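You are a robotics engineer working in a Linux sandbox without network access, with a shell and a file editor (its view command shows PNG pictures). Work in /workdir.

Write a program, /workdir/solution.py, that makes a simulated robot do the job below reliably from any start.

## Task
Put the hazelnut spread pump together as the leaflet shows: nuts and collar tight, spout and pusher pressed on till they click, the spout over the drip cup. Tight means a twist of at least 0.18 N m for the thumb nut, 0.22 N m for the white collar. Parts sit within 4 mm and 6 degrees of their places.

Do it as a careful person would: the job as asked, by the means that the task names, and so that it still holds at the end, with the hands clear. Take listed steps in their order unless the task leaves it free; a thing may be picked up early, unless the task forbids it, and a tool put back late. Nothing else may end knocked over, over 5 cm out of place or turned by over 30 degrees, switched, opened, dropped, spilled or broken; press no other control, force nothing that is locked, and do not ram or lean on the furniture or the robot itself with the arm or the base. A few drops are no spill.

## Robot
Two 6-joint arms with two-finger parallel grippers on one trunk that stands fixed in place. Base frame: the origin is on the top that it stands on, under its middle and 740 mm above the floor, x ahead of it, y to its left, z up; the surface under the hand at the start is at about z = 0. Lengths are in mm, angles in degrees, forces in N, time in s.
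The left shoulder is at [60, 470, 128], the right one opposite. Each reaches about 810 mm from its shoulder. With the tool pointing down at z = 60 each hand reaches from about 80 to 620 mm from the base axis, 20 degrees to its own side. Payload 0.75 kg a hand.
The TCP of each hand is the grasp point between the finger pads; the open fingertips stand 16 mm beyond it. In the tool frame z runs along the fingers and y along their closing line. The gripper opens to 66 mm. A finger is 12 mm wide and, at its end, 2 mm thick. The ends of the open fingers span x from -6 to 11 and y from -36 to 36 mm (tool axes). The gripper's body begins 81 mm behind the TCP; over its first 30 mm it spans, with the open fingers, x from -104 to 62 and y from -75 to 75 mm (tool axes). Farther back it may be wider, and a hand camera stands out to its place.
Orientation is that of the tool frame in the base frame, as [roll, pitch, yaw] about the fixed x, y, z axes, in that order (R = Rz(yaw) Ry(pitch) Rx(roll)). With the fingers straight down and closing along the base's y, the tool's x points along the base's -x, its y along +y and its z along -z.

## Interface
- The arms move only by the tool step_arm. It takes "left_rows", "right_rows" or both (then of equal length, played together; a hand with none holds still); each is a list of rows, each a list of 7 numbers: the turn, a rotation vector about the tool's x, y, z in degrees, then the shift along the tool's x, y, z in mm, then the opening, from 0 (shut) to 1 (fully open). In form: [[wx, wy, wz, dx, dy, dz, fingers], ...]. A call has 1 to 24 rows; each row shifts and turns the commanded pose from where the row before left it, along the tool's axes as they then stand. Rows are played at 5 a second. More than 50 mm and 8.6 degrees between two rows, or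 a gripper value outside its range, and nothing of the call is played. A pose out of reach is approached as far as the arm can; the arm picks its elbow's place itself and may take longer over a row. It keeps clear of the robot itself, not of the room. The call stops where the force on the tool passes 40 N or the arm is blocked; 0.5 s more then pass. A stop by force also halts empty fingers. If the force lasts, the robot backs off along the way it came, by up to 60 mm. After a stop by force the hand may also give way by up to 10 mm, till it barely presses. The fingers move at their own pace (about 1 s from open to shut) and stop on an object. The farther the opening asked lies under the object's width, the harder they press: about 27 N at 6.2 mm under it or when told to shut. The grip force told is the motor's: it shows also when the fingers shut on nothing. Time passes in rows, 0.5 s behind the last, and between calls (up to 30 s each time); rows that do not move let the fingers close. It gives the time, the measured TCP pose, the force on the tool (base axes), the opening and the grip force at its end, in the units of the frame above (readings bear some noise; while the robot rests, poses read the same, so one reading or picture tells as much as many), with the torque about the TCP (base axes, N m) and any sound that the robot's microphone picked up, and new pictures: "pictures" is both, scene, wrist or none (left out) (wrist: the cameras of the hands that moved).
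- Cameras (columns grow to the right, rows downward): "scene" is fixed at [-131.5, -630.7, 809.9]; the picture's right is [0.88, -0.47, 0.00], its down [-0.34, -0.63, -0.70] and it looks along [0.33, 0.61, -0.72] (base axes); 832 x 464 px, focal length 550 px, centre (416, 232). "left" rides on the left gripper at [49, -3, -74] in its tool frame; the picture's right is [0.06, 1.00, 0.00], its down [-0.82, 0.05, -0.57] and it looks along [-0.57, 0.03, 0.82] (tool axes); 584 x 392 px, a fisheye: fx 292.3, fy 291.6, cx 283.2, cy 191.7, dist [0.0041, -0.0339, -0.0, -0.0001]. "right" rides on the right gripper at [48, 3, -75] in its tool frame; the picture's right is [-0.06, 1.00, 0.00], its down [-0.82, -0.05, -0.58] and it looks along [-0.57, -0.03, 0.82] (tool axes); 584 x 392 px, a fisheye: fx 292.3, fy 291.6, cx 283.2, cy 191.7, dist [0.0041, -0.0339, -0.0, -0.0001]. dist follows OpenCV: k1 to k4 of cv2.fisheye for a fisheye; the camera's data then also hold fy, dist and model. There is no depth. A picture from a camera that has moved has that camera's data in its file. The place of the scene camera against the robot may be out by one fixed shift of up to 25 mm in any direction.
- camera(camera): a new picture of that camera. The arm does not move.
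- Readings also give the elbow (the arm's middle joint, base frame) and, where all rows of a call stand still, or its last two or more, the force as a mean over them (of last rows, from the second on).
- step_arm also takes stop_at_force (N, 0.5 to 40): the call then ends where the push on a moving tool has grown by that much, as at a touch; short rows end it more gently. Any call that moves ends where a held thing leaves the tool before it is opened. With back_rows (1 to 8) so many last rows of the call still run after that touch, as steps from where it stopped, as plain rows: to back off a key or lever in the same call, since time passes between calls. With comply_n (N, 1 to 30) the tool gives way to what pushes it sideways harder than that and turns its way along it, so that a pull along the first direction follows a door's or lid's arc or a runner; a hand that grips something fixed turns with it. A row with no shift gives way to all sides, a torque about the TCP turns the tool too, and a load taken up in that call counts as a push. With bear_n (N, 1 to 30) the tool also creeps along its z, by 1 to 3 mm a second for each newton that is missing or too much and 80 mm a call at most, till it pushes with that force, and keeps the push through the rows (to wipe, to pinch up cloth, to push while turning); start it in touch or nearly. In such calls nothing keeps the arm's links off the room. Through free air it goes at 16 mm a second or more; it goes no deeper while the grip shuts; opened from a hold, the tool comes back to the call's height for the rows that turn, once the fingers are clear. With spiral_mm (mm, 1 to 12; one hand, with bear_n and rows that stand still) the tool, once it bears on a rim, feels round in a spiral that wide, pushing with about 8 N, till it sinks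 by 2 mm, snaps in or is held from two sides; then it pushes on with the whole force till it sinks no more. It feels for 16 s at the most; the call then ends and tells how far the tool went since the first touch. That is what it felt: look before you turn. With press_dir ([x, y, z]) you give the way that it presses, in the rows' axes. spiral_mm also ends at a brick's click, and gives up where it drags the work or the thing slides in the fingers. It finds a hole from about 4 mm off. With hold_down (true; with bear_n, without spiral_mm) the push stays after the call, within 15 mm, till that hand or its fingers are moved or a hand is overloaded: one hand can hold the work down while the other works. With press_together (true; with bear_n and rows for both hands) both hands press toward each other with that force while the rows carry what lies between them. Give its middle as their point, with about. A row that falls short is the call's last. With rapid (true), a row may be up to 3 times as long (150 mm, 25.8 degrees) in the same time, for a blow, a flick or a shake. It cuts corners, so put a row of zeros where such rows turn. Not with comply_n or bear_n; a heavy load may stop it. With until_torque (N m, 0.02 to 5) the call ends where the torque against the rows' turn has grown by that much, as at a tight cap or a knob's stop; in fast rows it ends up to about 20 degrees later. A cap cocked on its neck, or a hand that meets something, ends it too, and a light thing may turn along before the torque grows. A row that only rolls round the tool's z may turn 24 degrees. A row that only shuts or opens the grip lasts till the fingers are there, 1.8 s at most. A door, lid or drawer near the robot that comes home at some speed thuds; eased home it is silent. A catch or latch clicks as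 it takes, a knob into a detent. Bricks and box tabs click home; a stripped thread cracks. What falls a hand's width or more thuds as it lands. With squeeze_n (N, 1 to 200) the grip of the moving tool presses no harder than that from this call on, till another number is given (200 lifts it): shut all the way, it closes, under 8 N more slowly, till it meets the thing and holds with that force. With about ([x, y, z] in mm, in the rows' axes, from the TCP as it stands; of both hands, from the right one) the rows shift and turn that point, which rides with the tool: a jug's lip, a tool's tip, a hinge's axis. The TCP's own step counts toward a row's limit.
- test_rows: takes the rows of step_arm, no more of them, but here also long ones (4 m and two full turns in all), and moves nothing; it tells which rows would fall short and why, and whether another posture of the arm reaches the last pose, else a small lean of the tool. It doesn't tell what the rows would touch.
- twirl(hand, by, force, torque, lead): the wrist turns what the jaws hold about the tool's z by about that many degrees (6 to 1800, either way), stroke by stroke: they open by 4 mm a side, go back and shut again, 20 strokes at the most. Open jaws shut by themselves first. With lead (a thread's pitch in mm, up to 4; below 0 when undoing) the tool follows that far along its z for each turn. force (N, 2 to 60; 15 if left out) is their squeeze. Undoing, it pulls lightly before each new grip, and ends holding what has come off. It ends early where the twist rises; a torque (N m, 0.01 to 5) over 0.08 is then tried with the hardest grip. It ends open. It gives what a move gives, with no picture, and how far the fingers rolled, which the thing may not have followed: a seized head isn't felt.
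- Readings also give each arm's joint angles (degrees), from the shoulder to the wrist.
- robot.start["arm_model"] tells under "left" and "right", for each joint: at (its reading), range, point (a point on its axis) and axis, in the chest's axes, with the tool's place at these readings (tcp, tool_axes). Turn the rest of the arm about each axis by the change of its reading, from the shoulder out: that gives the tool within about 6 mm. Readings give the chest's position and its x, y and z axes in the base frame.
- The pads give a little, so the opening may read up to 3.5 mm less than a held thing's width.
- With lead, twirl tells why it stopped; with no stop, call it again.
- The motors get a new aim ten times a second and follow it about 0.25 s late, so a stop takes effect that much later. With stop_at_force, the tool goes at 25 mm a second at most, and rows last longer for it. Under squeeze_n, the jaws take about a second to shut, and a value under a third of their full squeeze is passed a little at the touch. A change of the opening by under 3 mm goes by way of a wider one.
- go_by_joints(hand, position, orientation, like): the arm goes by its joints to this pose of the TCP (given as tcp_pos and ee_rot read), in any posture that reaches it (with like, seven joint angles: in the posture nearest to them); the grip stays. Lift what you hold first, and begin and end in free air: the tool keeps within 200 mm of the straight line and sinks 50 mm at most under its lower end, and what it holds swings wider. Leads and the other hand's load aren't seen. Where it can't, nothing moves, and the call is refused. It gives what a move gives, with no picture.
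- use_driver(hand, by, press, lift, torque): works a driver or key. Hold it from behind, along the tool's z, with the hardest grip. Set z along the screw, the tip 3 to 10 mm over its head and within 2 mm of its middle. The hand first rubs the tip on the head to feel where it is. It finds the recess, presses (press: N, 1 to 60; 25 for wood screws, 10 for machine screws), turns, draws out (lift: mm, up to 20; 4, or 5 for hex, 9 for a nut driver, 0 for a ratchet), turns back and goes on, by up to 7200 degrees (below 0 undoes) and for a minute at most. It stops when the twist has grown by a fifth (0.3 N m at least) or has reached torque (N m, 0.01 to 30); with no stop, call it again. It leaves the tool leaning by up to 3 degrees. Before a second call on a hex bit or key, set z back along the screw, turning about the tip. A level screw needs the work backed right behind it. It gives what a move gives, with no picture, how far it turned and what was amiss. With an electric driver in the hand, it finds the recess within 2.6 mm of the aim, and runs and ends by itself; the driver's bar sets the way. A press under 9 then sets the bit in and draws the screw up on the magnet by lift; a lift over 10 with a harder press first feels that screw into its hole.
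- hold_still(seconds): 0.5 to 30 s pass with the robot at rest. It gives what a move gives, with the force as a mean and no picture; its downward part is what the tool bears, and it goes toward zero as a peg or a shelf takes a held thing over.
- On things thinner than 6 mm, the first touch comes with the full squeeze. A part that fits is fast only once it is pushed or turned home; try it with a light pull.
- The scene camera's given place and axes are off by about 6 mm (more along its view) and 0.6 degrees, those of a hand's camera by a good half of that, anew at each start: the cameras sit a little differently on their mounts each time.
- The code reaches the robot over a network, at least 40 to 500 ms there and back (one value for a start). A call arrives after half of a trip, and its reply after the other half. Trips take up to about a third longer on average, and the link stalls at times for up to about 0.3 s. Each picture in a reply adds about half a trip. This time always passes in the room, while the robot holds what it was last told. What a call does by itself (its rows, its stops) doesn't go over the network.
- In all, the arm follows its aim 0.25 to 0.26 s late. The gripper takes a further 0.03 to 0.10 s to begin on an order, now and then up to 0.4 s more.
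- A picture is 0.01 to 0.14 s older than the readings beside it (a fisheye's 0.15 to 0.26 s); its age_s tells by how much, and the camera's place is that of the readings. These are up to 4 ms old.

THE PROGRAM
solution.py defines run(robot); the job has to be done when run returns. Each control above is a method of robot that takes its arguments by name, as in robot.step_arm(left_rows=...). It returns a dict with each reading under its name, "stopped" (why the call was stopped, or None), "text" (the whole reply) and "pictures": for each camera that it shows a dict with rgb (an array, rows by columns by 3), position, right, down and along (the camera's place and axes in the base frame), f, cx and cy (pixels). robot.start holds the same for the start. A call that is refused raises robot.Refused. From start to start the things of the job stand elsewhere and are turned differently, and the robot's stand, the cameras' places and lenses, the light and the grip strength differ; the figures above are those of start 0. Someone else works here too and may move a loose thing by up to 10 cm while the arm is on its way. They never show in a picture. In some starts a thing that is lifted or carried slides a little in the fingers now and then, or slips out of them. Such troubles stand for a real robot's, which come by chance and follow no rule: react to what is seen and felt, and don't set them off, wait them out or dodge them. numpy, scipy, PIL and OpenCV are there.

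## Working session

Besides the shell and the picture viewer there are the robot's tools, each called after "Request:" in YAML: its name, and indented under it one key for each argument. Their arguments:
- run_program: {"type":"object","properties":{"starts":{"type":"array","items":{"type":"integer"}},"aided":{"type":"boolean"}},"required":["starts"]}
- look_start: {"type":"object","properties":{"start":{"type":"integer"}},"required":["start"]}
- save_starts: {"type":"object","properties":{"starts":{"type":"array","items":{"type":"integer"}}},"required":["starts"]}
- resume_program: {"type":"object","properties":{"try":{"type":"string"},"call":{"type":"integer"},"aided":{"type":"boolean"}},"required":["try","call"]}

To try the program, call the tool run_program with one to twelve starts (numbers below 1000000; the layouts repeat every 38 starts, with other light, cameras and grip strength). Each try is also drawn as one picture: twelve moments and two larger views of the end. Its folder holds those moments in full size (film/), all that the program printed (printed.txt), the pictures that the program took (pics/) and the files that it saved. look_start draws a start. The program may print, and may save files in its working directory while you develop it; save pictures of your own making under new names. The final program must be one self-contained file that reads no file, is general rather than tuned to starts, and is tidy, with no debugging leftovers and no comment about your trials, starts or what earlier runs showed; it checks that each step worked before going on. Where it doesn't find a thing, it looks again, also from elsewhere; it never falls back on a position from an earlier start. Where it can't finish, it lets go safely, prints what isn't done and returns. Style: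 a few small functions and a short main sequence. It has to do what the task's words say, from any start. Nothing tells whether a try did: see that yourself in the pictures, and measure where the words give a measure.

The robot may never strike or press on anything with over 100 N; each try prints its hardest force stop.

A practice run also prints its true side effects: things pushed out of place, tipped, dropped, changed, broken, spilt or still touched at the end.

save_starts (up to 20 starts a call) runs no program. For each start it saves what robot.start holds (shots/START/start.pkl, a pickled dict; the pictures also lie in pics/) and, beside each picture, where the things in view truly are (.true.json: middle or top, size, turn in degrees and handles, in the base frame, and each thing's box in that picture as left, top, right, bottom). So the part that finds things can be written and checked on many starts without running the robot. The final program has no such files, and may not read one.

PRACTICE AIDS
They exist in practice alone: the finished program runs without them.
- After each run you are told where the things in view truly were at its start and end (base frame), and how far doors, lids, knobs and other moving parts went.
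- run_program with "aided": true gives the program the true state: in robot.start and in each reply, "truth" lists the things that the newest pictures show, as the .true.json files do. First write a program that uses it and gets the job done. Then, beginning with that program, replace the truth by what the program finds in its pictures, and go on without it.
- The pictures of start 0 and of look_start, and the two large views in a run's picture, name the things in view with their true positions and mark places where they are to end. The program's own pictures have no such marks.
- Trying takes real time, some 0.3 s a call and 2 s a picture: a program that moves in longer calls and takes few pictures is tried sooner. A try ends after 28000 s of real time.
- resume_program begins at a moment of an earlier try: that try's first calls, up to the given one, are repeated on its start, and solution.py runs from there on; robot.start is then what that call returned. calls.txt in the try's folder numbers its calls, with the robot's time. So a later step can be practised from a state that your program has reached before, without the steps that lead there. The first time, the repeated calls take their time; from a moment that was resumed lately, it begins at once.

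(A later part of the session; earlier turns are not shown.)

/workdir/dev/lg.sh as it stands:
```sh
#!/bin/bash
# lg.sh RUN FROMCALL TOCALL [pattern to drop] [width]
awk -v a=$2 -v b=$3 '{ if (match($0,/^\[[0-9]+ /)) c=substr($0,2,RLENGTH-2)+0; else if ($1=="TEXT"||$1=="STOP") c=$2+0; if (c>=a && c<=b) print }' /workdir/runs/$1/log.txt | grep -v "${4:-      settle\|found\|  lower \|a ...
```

```bash
cd /workdir/dev; ./lg.sh 035_start161 718 830 "found\|  lower \|allow a\|stops so" 190 | head -40; grep -l "  ask" ../runs/03[1-5]*/log.txt; echo; ./lg.sh 035_start158 440 570 "      settle\|found\|allow a\|stops so" 230 | grep -v "stroke\|tighten" | awk '/== barrel/{p=1} p' | head -50
```

```text
[778 1230] ask 125.43 -40.0 0.74 right hand would fall short: row 12 (row 12: the arm would meet the robot's body; short by 72.0 mm and 0.0 degrees; another posture of the arm reaches
[779 1230] ask 124.61 -32.0 0.74 right hand would fall short: row 12 (row 12: the arm would meet the robot's body; short by 73.0 mm and 0.0 degrees; no clear posture reaches the last 
[780 1230] ask 125.33 -39.23 10.27 right hand would fall short: row 12 (row 12: the arm would meet the robot's body; short by 75.0 mm and 0.0 degrees; no clear posture reaches the last 
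[781 1230] ask 124.53 -31.42 10.34 right hand would fall short: row 12 (row 12: the arm would meet the robot's body; short by 76.0 mm and 0.0 degrees; no clear posture reaches the last 
[782 1230] ask 125.36 -39.44 -8.79 right hand would fall short: row 12 (row 12: the arm would meet the robot's body; short by 66.0 mm and 0.0 degrees; another posture of the arm reaches
[783 1230] ask 124.55 -31.57 -8.85 right hand would fall short: row 12 (row 12: the arm would meet the robot's body; short by 68.0 mm and 0.0 degrees; another posture of the arm reaches
[784 1230] ask 124.34 -30.18 -18.45 right hand would fall short: row 12 (row 12: the arm would meet the robot's body; short by 76.0 mm and 0.0 degrees; another posture of the arm reaches
[785 1230] ask 127.58 -40.71 -28.64 right hand would fall short: row 12 (row 12: the arm would meet the robot's body; short by 78.0 mm and 0.0 degrees; no clear posture reaches the last 
[786 1230] ask 128.46 -31.46 10.02 right hand would fall short: row 12 (row 12: the arm would meet the robot's body; short by 76.0 mm and 0.0 degrees; no clear posture reaches the last 
[787 1230] ask 128.06 -30.0 19.33 right hand would fall short: row 12 (row 12: the arm would meet the robot's body; short by 76.0 mm and 0.0 degrees; no clear posture reaches the last 
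[788 1230] ask 128.61 -32.0 0.72 right hand would fall short: row 12 (row 12: the arm would meet the robot's body; short by 72.0 mm and 0.0 degrees; another posture of the arm reaches
[789 1230] ask 128.5 -31.6 -8.58 every row is in reach
[790 1230] ask 125.12 -37.6 -18.34 right hand would fall short: row 12 (row 12: the arm would meet the robot's body; short by 74.0 mm and 0.0 degrees; another posture of the arm reaches
[791 1230] ask 126.14 -47.99 0.73 right hand would fall short: row 12 (row 12: the arm would meet the robot's body; short by 72.0 mm and 0.0 degrees; another posture of the arm reaches
[792 1230] ask 126.03 -47.0 10.21 right hand would fall short: row 12 (row 12: the arm would meet the robot's body; short by 75.0 mm and 0.0 degrees; no clear posture reaches the last 
[793 1230] ask 126.06 -47.27 -8.74 right hand would fall short: row 12 (row 12: the arm would meet the robot's body; short by 63.0 mm and 0.0 degrees; another posture of the arm reaches
[794 1230] ask 131.11 -41.1 -27.8 right hand would fall short: row 12 (row 12: the arm would meet the robot's body; short by 78.0 mm and 0.0 degrees; no clear posture reaches the last 
[795 1230] ask 125.07 -37.21 19.81 right hand would fall short: row 12 (row 12: the arm would meet the robot's body; short by 75.0 mm and 0.0 degrees; no clear posture reaches the last 
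[796 1230] ask 129.87 -36.44 -36.95 right hand would fall short: row 12 (row 12: the arm would meet the robot's body; short by 78.0 mm and 0.0 degrees; no clear posture reaches the last 
[797 1230] ask 125.79 -44.9 -18.23 right hand would fall short: row 12 (row 12: the arm would meet the robot's body; short by 73.0 mm and 0.0 degrees; another posture of the arm reaches
[798 1230] ask 129.97 -47.06 9.9 right hand would fall short: row 12 (row 12: the arm would meet the robot's body; short by 75.0 mm and 0.0 degrees; another posture of the arm reaches
[799 1230] ask 130.14 -48.0 0.71 right hand would fall short: row 12 (row 12: the arm would meet the robot's body; short by 67.0 mm and 0.0 degrees; another posture of the arm reaches
[800 1230] ask 130.01 -47.31 -8.48 every row is in reach
[801 1230] ask 131.84 -30.12 18.76 right hand would fall short: row 12 (row 12: the arm would meet the robot's body; short by 76.0 mm and 0.0 degrees; no clear posture reaches the last 
[802 1230] ask 132.4 -31.49 9.72 right hand would fall short: row 12 (row 12: the arm would meet the robot's body; short by 73.0 mm and 0.0 degrees; another posture of the arm reaches
[803 1230] ask 130.94 -27.94 27.84 right hand would fall short: row 12 (row 12: the arm would meet the robot's body; short by 76.0 mm and 0.0 degrees; no clear posture reaches the last 
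[804 1230] ask 132.61 -32.0 0.7 right hand would fall short: row 12 (row 12: the arm would meet the robot's body; short by 68.0 mm and 0.0 degrees; another posture of the arm reaches
[805 1230] ask 131.95 -30.38 -17.35 every row is in reach
[805 1230] ferry? 28.29 17.4
[805 1230] == ferry portion ring right [150. -125. 0.] lean -32.0
[809 1269] <104> on table 0.81 [-0.2 0.6 -0.2] | mine-true [5.2 -0.1 -0.3] t0.0/0
[809 1269] settle 0 [2.6 4.1 46.9] [0.1 -3.3 0.2] [-0.2 0.2 -0.2 0. -0.1 -0.] 1.01
[810 1271] settle 1 [1. -0. 9.3] [-0.1 -0.5 -0.1] [-0.4 0.1 -0.4 -0.1 0.2 -0.4] 1.6
[811 1272] settle 2 [0.7 -0.3 2.8] [-0. -0.7 -0.1] [-0.3 -0.2 -0.2 -0.4 -0. -0.2] 1.6
[812 1274] settle 3 [-0.9 0.1 0.2] [-0.4 -0.3 0.2] [-0.2 0.1 -0.2 -0.1 -0. -0.1] 1.68
[812 1274] settled 3 0.92 0.18 [-0.4 -0.3 0.2]
[813 1274] <105> on table 0.56 [0. -0.1 -0.] | mine-true [5.3 -0.2 -0.3] t0.0/0
[813 1274] settle 0 [-0.9 0.2 0.2] [-0.4 -0.3 0.2] [-0.2 0.1 -0.2 -0.1 -0. -0.1] 1.68
[813 1274] settled 0 0.97 0.19 [-0.4 -0.3 0.2]
[816 1277] <106> load [0.66, 0.67, 0.67] 23.0 kept [-0. -0.1 0. 0.1 0.1 0.1] | mine-true [5.2 -0.2 -0.6] t2.2/2
../runs/031_start101/log.txt
../runs/031_start103/log.txt
../runs/031_start110/log.txt
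../runs/031_start112/log.txt
../runs/031_start77/log.txt
../runs/031_start79/log.txt
../runs/031_start80/log.txt
../runs/031_start82/log.txt
../runs/031_start85/log.txt
../runs/031_start86/log.txt
../runs/031_start95/log.txt
../runs/033_start114/log.txt
../runs/033_start127/log.txt
../runs/033_start133/log.txt
../runs/033_start95/log.txt
../runs/034_start0/log.txt
../runs/034_start1/log.txt
../runs/034_start11/log.txt
../runs/034_start14/log.txt
../runs/034_start16/log.txt
../runs/034_start17/log.txt
../runs/034_start2/log.txt
../runs/034_start20/log.txt
../runs/034_start3/log.txt
../runs/034_start5/log.txt
../runs/034_start7/log.txt
../runs/034_start8/log.txt
../runs/035_start155/log.txt
../runs/035_start156/log.txt
../runs/035_start158/log.txt
../runs/035_start161/log.txt
../runs/035_start162/log.txt
../runs/035_start171/log.txt
../runs/035_start177/log.txt
../runs/035_start179/log.txt
../runs/035_start186/log.txt
../runs/035_start188/log.txt
../runs/035_start189/log.txt

[492 1008] == barrel 4.97 left (([42.4, 44. , 54.4, -5. , 33.9, 3.5]), 562.9) (([57.6, 24.6, 83.8, -8.5, 24.2, 7.9]), 487.4) lean 48.0
[492 1008] view 25 30
[499 1020] <57> pump 0.54 [-0.1 -0.1 0. 0.1 -0.3 -0.3] line:0.00 cove:0.53 drip:0.55 thum:0.61 thum:0.53 | mine [71.7 0. 120.6] t0.3 true [72. -0.5 121.] t0 y102 [113.0, 129.0]
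[499 1020] <58> pump 0.54 [-0.1 -0.1 0. 0.1 -0.3 -0.3] line:0.20 cove:0.47 drip:0.47 thum:0.61 thum:0.56 | mine [71.7 0. 120.6] t0.3 true [72. -0.5 121.] t0 y102 [113.0, 129.0]
[503 1027] <59> on table 0.53 [2.1 -0.3 0.] | mine-true [1.5 -1.3 0.] t0.0/0
[506 1035] settled 3 0.92 -2.61 [0.4 0.3 0.]
[507 1035] <60> on table 0.54 [-1. 1.1 1.2] | mine-true [0.5 -0.2 1.2] t0.0/0
[507 1035] settled 0 1.11 -3.85 [0.4 0.3 -0.]
[510 1040] <61> load [0.57, 0.57, 0.57] 40.4 kept [-0.1 -0.2 0.3 -0.1 -0.1 -0.] | mine-true [1.4 0.3 -2.3] t0.5/1
[514 1047] <62> load [0.53, 0.53, 0.53] 40.4 kept [-0. -0.1 0. -0. -0. 0.] | mine [-1.2 0.9 212.7] t0.2 true [0.7 1.2 211.] t0 y-36 [150.0, 272.0]
[514 1047] <63> over 0.49 [-0. -0. 0. 0.1 0. 0.] | mine [-1.3 0.8 212.6] t0.2 true [0.7 1.2 211.] t0 y-36 [150.0, 272.0]
[518 1054] settled 4 0.64 -0.35 [-0.1 -0.4 -0.3]
[518 1054] lower 112.65 push -3.9 [0.5 0.5] [-0.1 -0.4 -0.3] [-0.1 2.6 0.4 -0.1 -0.2 0.2] | mine [-0.5 0. 196.6] t0.5 true [1.7 1.1 195.] t0 y-35 [134.0, 256.0]
[519 1056] lower 113.03 push -2.27 [-0.7 -0.2] [0.3 -0.4 -0.] [-0.1 2.5 0. 0.4 0.2 -0.3] | mine [0. -1.1 197.] t0.5 true [1.4 -0.9 196.] t1 y-36 [134.0, 257.0]
[520 1058] lower 112.53 push -0.16 [-0.7 -0.] [0.3 -0.4 -0.] [-0.1 2.4 -0.2 0.5 0.5 -0.4] | mine [-0.2 -1.2 196.5] t0.5 true [1.4 -0.9 195.] t1 y-36 [134.0, 256.0]
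[521 1059] lower 111.83 push -1.3 [0.2 0.] [0.2 -0.6 0.2] [-0.1 2.3 -0.2 0.5 0.4 -0.6] | mine [-0.2 -0.5 195.8] t0.6 true [1.5 0.1 194.] t0 y-36 [133.0, 256.0]
[522 1061] lower 111.01 push -0.03 [1.1 -0.] [0.1 -0.7 0.2] [-0.1 2.2 -0.3 0.3 0.4 -0.6] | mine [-0.1 0.2 195.] t0.6 true [1.7 1.1 194.] t0 y-36 [132.0, 255.0]
[523 1062] lower 107.52 push 0.02 [0.2 1.7] [-0.2 -0.4 -0.4] [-0.1 2. 0.1 -0.2 0.4 0.2] | mine [-1.7 -0.1 191.5] t0.5 true [0.5 0.2 190.] t0 y-35 [129.0, 251.0]
[524 1064] lower 106.44 push -0.12 [-0.3 0.7] [-0.1 -0.5 -0.4] [-0. 2. -0.1 -0.1 0.5 0.2] | mine [-0.9 -0.6 190.4] t0.6 true [0.5 0.2 189.] t1 y-35 [128.0, 250.0]
[525 1066] lower 103.83 push -0.43 [-0.4 0.9] [-0.1 -0.5 -0.4] [-0. 2. -0.1 -0.2 0.5 0.3] | mine [-1.1 -0.7 187.8] t0.6 true [0.5 0.2 186.] t1 y-35 [125.0, 248.0]
[526 1067] lower 101.75 push -0.1 [-0.4 1.3] [-0.1 -0.5 -0.4] [-0.1 1.9 -0. -0. 0.5 0.1] | mine [-1.5 -0.6 185.7] t0.6 true [0.5 0.2 184.] t0 y-35 [123.0, 245.0]
[527 1069] lower 91.78 push 0.07 [-0.9 0.8] [-0. -0.6 -0.3] [-0. 0.7 -0.2 0. 0.7 0.] | mine [-1.1 -1.2 175.8] t0.6 true [0.4 -0.8 174.] t1 y-36 [113.0, 235.0]
[528 1071] lower 81.05 push 0.5 [-0.9 1.] [-0.2 -0.7 -0.4] [0.1 0.6 -0.2 -0.3 0.7 0.5] | mine [-1.5 -1.2 165.] t0.7 true [0.4 -0.8 164.] t1 y-35 [102.0, 225.0]
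[529 1073] lower 69.24 push -0.01 [-1. 1.2] [0. -1. -0.1] [0. 0.2 0.5 -0. 0. -0.2] | mine [-1.9 -1.5 153.2] t0.9 true [0.4 -0.8 152.] t1 y-36 [90.0, 213.0]
[530 1074] lower 59.61 push 0.44 [-0.6 0.8] [0.1 -1.3 -0.2] [-0. 0. 0.5 0.1 -0.1 -0.2] | mine [-1.8 -1.1 143.6] t1.3 true [0.4 -0.8 142.] t1 y-36 [80.0, 203.0]
[531 1076] lower 47.21 push 0.4 [-0.7 0.4] [-0. -1.2 -0.3] [0. 0.2 0.3 -0.1 0.1 0.2] | mine [-1.4 -1.1 131.2] t1.2 true [0.4 -0.8 130.] t1 y-36 [68.0, 191.0]
[532 1078] lower 35.62 push 0.59 [-0.4 0.3] [-0.1 -1.1 -0.5] [-0. 0.3 -0. -0.1 0.4 0.3] | mine [-1.2 -0.7 119.6] t1.1 true [0.4 -0.8 118.] t1 y-35 [56.0, 179.0]
[533 1080] lower 25.83 push 0.62 [0.2 0.4] [0.1 -1.5 -0.2] [-0.1 -0.1 0.3 0.3 -0. -0.4] | mine [-1.5 -0.4 109.8] t1.5 true [0.4 -0.8 108.] t1 y-36 [46.0, 170.0]
[534 1082] lower 10.92 push 0.24 [0.1 0.6] [0. -1.2 -0.3] [-0.1 0.2 0.2 0.1 0. -0.1] | mine [-1.5 -0.2 94.9] t1.2 true [0.5 0.2 93.] t1 y-36 [32.0, 155.0]
[535 1083] lower 7.85 push 0.96 [0.6 -0.2] [-0. -1.5 -0.3] [-0. 0.1 0.2 -0.1 -0. 0.1] | mine [-0.9 0. 91.8] t1.5 true [1.5 0.1 90.] t1 y-36 [29.0, 152.0]
[536 1085] lower 4.99 push 2.56 [0.9 -0.6] [-0.1 -1.8 -0.3] [-0. -0.1 0.4 -0.4 -0.4 0.4] | mine [-0.8 0.1 89.] t1.7 true [1.5 0.1 87.] t2 y-36 [26.0, 149.0]
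[537 1086] lower 4.8 push 5.02 [1. -0.6] [-0. -1.8 -0.2] [-0. -0.2 0.2 -0.2 -0. 0.1] | mine [-0.7 0.2 88.8] t1.7 true [1.5 0.1 87.] t2 y-36 [25.0, 149.0]
[537 1086] feel 0 3 [-1. 0.6 -0.]
[539 1096] lower 4.94 push 2.48 [2.2 -1.5] [0.3 -2.1 0.4] [-0.2 -0.1 0.1 0.8 -0.5 -1.6] | mine [0.2 0.9 88.9] t1.9 true [2.6 1. 87.] t2 y-36 [25.0, 149.0]
[540 1097] lower 4.81 push 6.75 [2.1 -1.6] [0.2 -2. 0.1] [-0.2 -0.3 -0.1 0.5 -0.1 -1.] | mine [0.3 0.9 88.8] t1.9 true [2.6 1. 87.] t2 y-36 [25.0, 149.0]
[541 1098] lower 4.89 push 0.3 [3.3 -2.8] [0.1 -2.1 0.2] [0.1 1.2 0.4 -0.6 -0.1 0.5] | mine [0.3 1.1 88.9] t2.0 true [2.6 1. 87.] t2 y-36 [25.0, 149.0]
[542 1100] lower 4.91 push -0.03 [3.3 -2.8] [0.1 -2.2 0.3] [0. 0.6 0.1 -0.3 0.3 0.1] | mine [0.3 1.1 88.9] t2.0 true [2.6 1. 87.] t2 y-36 [25.0, 149.0]
[543 1102] lower 4.82 push 4.91 [3.5 -3.1] [0.1 -2.3 0.3] [0.1 0.5 -0. -0.3 0.5 0.1] | mine [0.5 1.1 88.8] t2.1 true [2.6 1. 87.] t2 y-36 [25.0, 149.0]
[543 1102] feel 1.5 3 [-3.5 3.1 -0.]
[545 1111] lower 4.71 push 0.02 [3.9 -3.5] [0.6 -2.6 0.3] [-0.3 0.4 0.4 1.6 -0.2 -1.8] | mine [0.5 1.7 88.7] t2.5 true [0.5 0.2 87.] t0 y-37 [26.0, 148.0]
[546 1112] lower 4.7 push 1.91 [3.8 -3.6] [0.6 -2.6 0.2] [-0.2 0.2 0.1 1.4 0.3 -1.5] | mine [0.6 1.6 88.6] t2.5 true [0.5 0.2 87.] t0 y-37 [25.0, 148.0]
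[547 1114] lower 4.65 push 3.21 [4.1 -4.2] [0.6 -2.8 0.] [-0.3 0. -0. 1.6 0.3 -1.6] | mine [0.9 1.8 88.6] t2.7 true [0.5 0.2 87.] t0 y-37 [25.0, 148.0]
[548 1115] lower 4.67 push -4.3 [2.2 -1.9] [0.7 -2.8 0.1] [-0. 1.2 0.3 0.3 -0. -0.3] | mine [1. 1.7 88.6] t2.7 true [0.5 0.2 87.] t0 y-37 [25.0, 148.0]
[549 1117] lower 4.68 push 0.48 [2.1 -2.] [0.7 -2.8 0.] [-0. 0.6 0.1 0.4 0.4 -0.4] | mine [1. 1.7 88.6] t2.7 true [0.5 0.2 87.] t0 y-37 [25.0, 148.0]
[550 1118] lower 4.59 push 3.14 [2.3 -2.2] [0.7 -2.9 0.] [-0. 0.5 -0.1 0.4 0.6 -0.4] | mine [1.2 1.8 88.5] t2.8 true [1.5 0.1 87.] t0 y-37 [25.0, 148.0]
[550 1118] feel -1.5 4 [-2.3 2.2 -0.]
[552 1128] lower 4.77 push -0.68 [2.8 -2.5] [0.7 -3.3 0.2] [-0. 0.3 0.3 0.3 -0.1 -0.5] | mine [1.3 2. 88.7] t3.2 true [0.5 0.2 87.] t0 y-37 [25.0, 148.0]
[553 1129] lower 4.67 push 2.23 [2.9 -2.7] [0.7 -3.4 0.1] [-0. 0.1 0.2 0.1 0.2 -0.1] | mine [1.3 2. 88.6] t3.3 true [0.5 0.2 87.] t0 y-37 [25.0, 148.0]
[554 1131] lower 4.52 push 4.49 [3.2 -3.6] [0.7 -3.6 -0.] [0. 0. 0. 0.1 0.3 -0.] | mine [2. 2.2 88.4] t3.5 true [0.5 0.2 86.] t0 y-37 [25.0, 148.0]
[555 1132] lower 4.51 push -2.5 [5.9 -7.1] [0.6 -3.6 0.1] [0. 1.2 0.3 -0.1 -0. 0.1] | mine [2. 2.1 88.4] t3.5 true [0.5 0.2 86.] t0 y-37 [25.0, 148.0]
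```

```bash
cd /workdir/dev; for s in 0 1 2 5 7 11 16 20; do echo "== $s"; awk '/== right/{p=1} p' ../runs/034_start$s/log.txt | grep "== right\|TROUBLE\|after" | sed 's/  */ /g' | cut -c1-130; done; awk '/== right barrel/{p=1} p' ../runs/034_start7/log.txt | sed 's/  */ /g' | cut -c1-170 | head -24;  awk '/== right barrel/{p=1} p' ../runs/034_start11/log.txt | sed 's/  */ /g' | cut -c1-170 | head -30
```

```text
== 0
[351 535] == right barrel 7.93 60.0 direct 8.09 | mine-true [-0.7 -1.6 -0.3] t87.4/87
[385 612] <43> after 0.16 | mine-true [ 2. -6. 0.] t0.0/0
[385 612] == right spring inf None direct 22.32 | mine-true [-3.1 -1. 0.8] t90.0/90
[385 612] == right piston 7.97 60.0 direct 8.02 | mine-true [ 3.7 -0.9 -0.1] t94.8/95
[413 666] <48> after 0.49 | mine-true [-1. -1. -0.2] t0.0/0
== 1
[343 525] == right barrel inf None direct inf | mine-true [ 6. 1.8 -0.3] t87.4/87
[343 525] == right piston inf None direct inf | mine-true [ 6.7 3.5 -0.1] t94.8/95
[343 525] == right portion ring 5.7 48.0 direct 4.58 | mine-true [7.8 3.7 0.9] t90.0/90
[373 594] <45> after 0.21 | mine-true [ 4. 2. -0.] t0.0/180
== 2
[343 609] == right barrel inf None direct inf | mine-true [ 3. 5.3 -0.3] t87.4/87
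[343 609] == right piston inf None direct inf | mine-true [ 3.4 4.1 -0.1] t94.8/95
[343 609] == right portion ring inf None direct 15.83 | mine-true [7. 4. 0.9] t90.0/90
[343 609] == right spout inf None direct inf | mine-true [ 8.4 1.1 -0.6] t90.0/90
== 5
[337 558] == right barrel inf None direct inf | mine-true [-0.6 -0.2 -0.3] t87.4/87
[340 558] == right spring 27.31 75.0 direct 18.15 | mine-true [2.3 3.2 0.8] t90.0/90
[371 642] <45> after 0.36 | mine-true [1. 1. 0.] t0.0/180
[371 642] == right piston 7.98 60.0 direct 10.27 | mine-true [ 0.5 0.5 -0.1] t94.8/95
[400 693] <50> after 0.15 | mine-true [-2. -1. -0.2] t0.0/0
[400 693] == right portion ring inf None direct 33.0 
[400 693] == right spout inf None direct inf | mine-true [-0.8 2. -0.5] t90.0/90
== 7
[334 514] == right barrel 16.54 75.0 direct 27.04 | mine-true [1.6 1.1 0.7] t87.4/87
[341 558] TROUBLE the hand meets something
[347 568] == right piston 9.54 75.0 direct 12.75 | mine-true [ 2.3 1.1 -0.1] t94.8/95
[367 609] TROUBLE the piston cannot be put down
[390 644] == right portion ring 6.55 48.0 direct 5.13 | mine-true [2.5 0.8 0.9] t90.0/90
[418 687] <50> after 0.45 | mine-true [ 3. -2. -0.] t0.0/0
[418 687] == right spout 6.35 48.0 direct 5.37 | mine-true [ 4.5 2.4 -0.6] t90.0/90
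[451 739] <55> after 0.18 | mine-true [-2. -2. 0.5] t0.0/0
== 11
[334 631] == right barrel 20.11 90.0 direct 36.14 | mine-true [-1.2 -1.6 -0.3] t87.4/87
[340 677] TROUBLE the hand meets something
[346 688] == right piston 15.54 90.0 direct 26.34 | mine-true [-1. -2.3 -0.1] t94.8/95
[372 750] <43> after 0.0 | mine-true [-2. -2. -0.2] t0.0/0
== 16
[338 509] == right barrel 4.34 40.0 direct 3.27 | mine-true [-8. -1.2 -0.3] t87.4/87
[366 579] <44> after 0.25 | mine-true [-3. -3. 0.] t0.0/0
[366 579] == right piston inf None direct inf | mine-true [-6.2 -1.6 -0.1] t94.8/95
== 20
[334 636] == right barrel 8.2 60.0 direct 10.54 | mine-true [-6.4 0.8 -0.3] t87.4/87
[369 726] <42> after 0.19 | mine-true [-6. -3. 0.] t0.0/0
[369 726] == right piston 7.86 60.0 direct 9.57 | mine-true [-5.8 1.2 -0.1] t94.8/95
[397 784] <47> after 0.38 | mine-true [-6. 0. -0.2] t0.0/0
[397 784] == right portion ring 6.94 48.0 direct 5.41 | mine-true [-6.2 0. 0.9] t90.0/90
[427 842] <52> after 0.35 | mine-true [-8. 2. -0.] t0.0/0
[334 514] == right barrel 16.54 75.0 direct 27.04 | mine-true [1.6 1.1 0.7] t87.4/87
[338 552] <40> on table 0.74 [1.8 1.3 0.1] | mine-true [3.4 2.4 0.8] t87.4/87
[338 552] settle 0 [-0.4 -1.7 66.5] [ 0.2 -2.6 -0.1] [-0.1 -0.1 0.8 0. -0.2 -0.2] 0.26
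[339 555] settle 1 [ 0.5 -0.7 10.2] [ 0.3 -1.1 0.4] [-0.1 -0.8 1.8 -0.2 -0.9 0.1] 9.6
[340 556] settle 2 [ 1. 0.2 10.1] [ 0.2 -0.7 0.4] [-0.1 -0.8 0.3 -0.4 0.4 0.5] 6.32
[341 558] settle 3 [1.4 1.3 9.9] [ 0.2 -0.9 0.7] [-0.1 -0.9 -0.9 -0.5 1.3 1.2] 14.0
[341 558] TROUBLE the hand meets something
[347 568] == right piston 9.54 75.0 direct 12.75 | mine-true [ 2.3 1.1 -0.1] t94.8/95
[351 585] <41> on table 0.43 [-0.3 0.2 0. ] | mine-true [ 2. 1.3 -0.1] t94.8/95
[351 585] settle 0 [ 2.8 3. 62.5] [-0.7 -2.9 -0.1] [ 0.1 0.2 -0.3 0.1 0.3 0.5] -0.19
[352 588] settle 1 [ 0. -0.6 7.6] [ 0.1 -0.7 -0.2] [ 0.1 0.2 -0.1 -0.1 0.2 0.4] 0.39
[353 589] settle 2 [-0.6 -1. 1.8] [ 0.1 -0.7 -0.1] [ 0.1 0. 0.2 -0.2 -0.1 0.3] -0.11
[354 590] settle 3 [-1.4 0.3 1.2] [-0.1 -0.7 -0.3] [ 0.2 -0.1 0.5 -0.1 -0.3 0.1] 0.41
[355 591] settle 4 [-2. -0.4 -0.7] [-0. -0.3 -0.3] [ 0.3 0.1 0.7 0.1 -0.4 -0.1] -2.3
[356 592] settle 5 [-1.3 -0.9 -1.1] [ 0.2 -0.2 0. ] [ 0.2 0.2 0.7 0. -0.1 0. ] -2.43
[357 594] settle 6 [-0.2 -1.1 -1.2] [ 0. -0.2 0.1] [ 0.1 0.3 0.6 0.1 0.1 -0. ] -2.39
[357 594] settled 6 1.09 -1.23 [ 0. -0.2 0.1]
[358 594] <42> on table 0.64 [ 1.6 0.1 -0.7] | mine-true [ 3.6 1.4 -0.9] t94.8/95
[358 594] settle 0 [-1.7 -1.6 -0.5] [-0.2 -0.2 0.7] [ 0.1 0.3 0.6 0.1 0.1 -0. ] -2.39
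[359 595] settle 1 [-0.4 -1.3 -0.6] [-0.2 -0.5 0.4] [ 0. 0.2 0.8 0. -0. 0. ] -2.01
[359 595] settled 1 1.42 -0.59 [-0.2 -0.5 0.4]
[362 599] <43> load [0.27, 0.2, 0.49] 10.5 SLIP [ -0.4 -10.8 -0.6 -3.4 0.4 6.3] | mine-true [ 4.7 1.4 -15.2] t83.7/95
[367 609] <44> load [0.37, 0.26, 0.62] 10.5 SLIP [-0.1 12. 1.1 2.3 -0.3 -5.8] | mine-true [ 1.5 0.9 -0.4] t12.4/11
[367 609] TROUBLE the piston cannot be put down
[334 631] == right barrel 20.11 90.0 direct 36.14 | mine-true [-1.2 -1.6 -0.3] t87.4/87
[338 671] <38> on table 0.67 [0.3 0.9 0.1] | mine-true [-0.9 -0.7 -0.2] t87.4/87
[338 671] settle 0 [ 3.1 0.7 67. ] [ 2.8 -0.4 -0. ] [-0.1 0.7 -0.7 0. 0.4 0.1] 1.0
[339 675] settle 1 [ 0.3 -1.1 11.7] [ 1. -0.1 -0.1] [-0.1 0.2 -0.4 -0.1 0.4 -0. ] 5.18
[340 677] settle 2 [ 0.6 -0.8 11.7] [ 1.2 -0.3 0.1] [-0.2 -0.8 -0.4 -0.2 0.8 -0. ] 17.24
[340 677] TROUBLE the hand meets something
[346 688] == right piston 15.54 90.0 direct 26.34 | mine-true [-1. -2.3 -0.1] t94.8/95
[350 710] <39> on table 0.75 [ 0.4 -0. -0.1] | mine-true [-0.6 -2.3 -0.3] t94.8/95
[350 710] settle 0 [ 3.9 2.2 59.5] [ 0.9 -2.8 -0.2] [ 0.1 0.3 -0.4 -0. 0.3 -0.2] 0.94
[351 714] settle 1 [-0.8 -0.7 8. ] [ 0.4 -0.7 0.4] [ 0.1 0.1 -0.1 -0.1 0.1 0.3] 1.17
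[352 715] settle 2 [-0.7 -0.3 3. ] [ 0.3 -0.6 0.3] [ 0.1 -0. -0. -0.1 0.3 0.5] 1.58
[353 716] settle 3 [0.1 0.2 0.9] [ 0.2 -0.8 -0.2] [ 0.1 -0.1 -0. -0. 0.1 0.2] 3.16
[353 716] settled 3 0.2 0.95 [ 0.2 -0.8 -0.2]
[354 716] <40> on table 0.71 [-0.1 0.1 0.4] | mine-true [-0.7 -2.2 0.1] t94.8/95
[354 716] settle 0 [0.2 0.1 0.6] [ 0.2 -0.8 -0.1] [ 0.1 -0.1 -0. -0. 0.1 0.2] 3.16
[354 716] settled 0 0.18 0.56 [ 0.2 -0.8 -0.1]
[357 721] <41> load [0.58, 0.65, 0.64] 10.7 SLIP [-0. 0.4 -0.1 0.5 0.1 0.1] | mine-true [-0.1 -2.4 0.5] t94.6/94
[362 734] <42> load [0.65, 0.64, 0.67] 10.7 kept [ 0. -0. 0.1 0. -0.1 0. ] | mine-true [-1.2 -2. 1.8] t3.2/3
[362 734] settle 0 [-1.2 4.4 35.1] [-0. 2.2 2.4] [-0.1 -0.2 0.2 -0. -0.2 -0.2] -0.13
[363 736] settle 1 [ 0.5 -2.2 7. ] [ 0.2 -0.4 -0.5] [-0.1 0.2 0.3 0.1 0. -0.3] 0.54
[364 738] settle 2 [ 0.9 -0.8 2.5] [ 0. -0.3 -0. ] [-0.2 0.2 0.3 -0. 0.1 -0.2] 0.58
[364 738] settled 2 1.18 2.49 [ 0. -0.3 -0. ]
[364 738] lower 10.49 push 0.58 [ 0.9 -0.8] [ 0. -0.3 -0. ] [-0.2 0.2 0.3 -0. 0.1 -0.2] | mine-true [-1.3 -1.7 1.2] t0.3/1
[365 740] lower 7.03 push 0.49 [-0.4 -1.2] [ 0.1 -0. -0.2] [-0.1 0.3 0.3 0.2 0.1 -0.2] | mine-true [-1.4 -2. 1.8] t0.2/1
[366 741] lower 5.08 push 0.47 [-0.6 -0.3] [-0. 0.2 -0. ] [-0.1 0.1 0.4 0.3 -0. -0.3] | mine-true [-1.4 -2.4 1.8] t0.2/0
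[367 743] lower 2.87 push 0.99 [-0.6 -0.3] [-0.1 0.2 -0.1] [-0. -0. 0.4 0.3 -0.1 -0.5] | mine-true [-1.4 -2.2 1.6] t0.2/0
[368 744] lower 1.92 push 6.1 [0.1 0.5] [-0.3 -0.1 0.1] [-0. -0.1 0.3 0. 0.2 -0.5] | mine-true [-1. -1.6 1.7] t0.2/1
[372 750] <43> after 0.0 | mine-true [-2. -2. -0.2] t0.0/0
```

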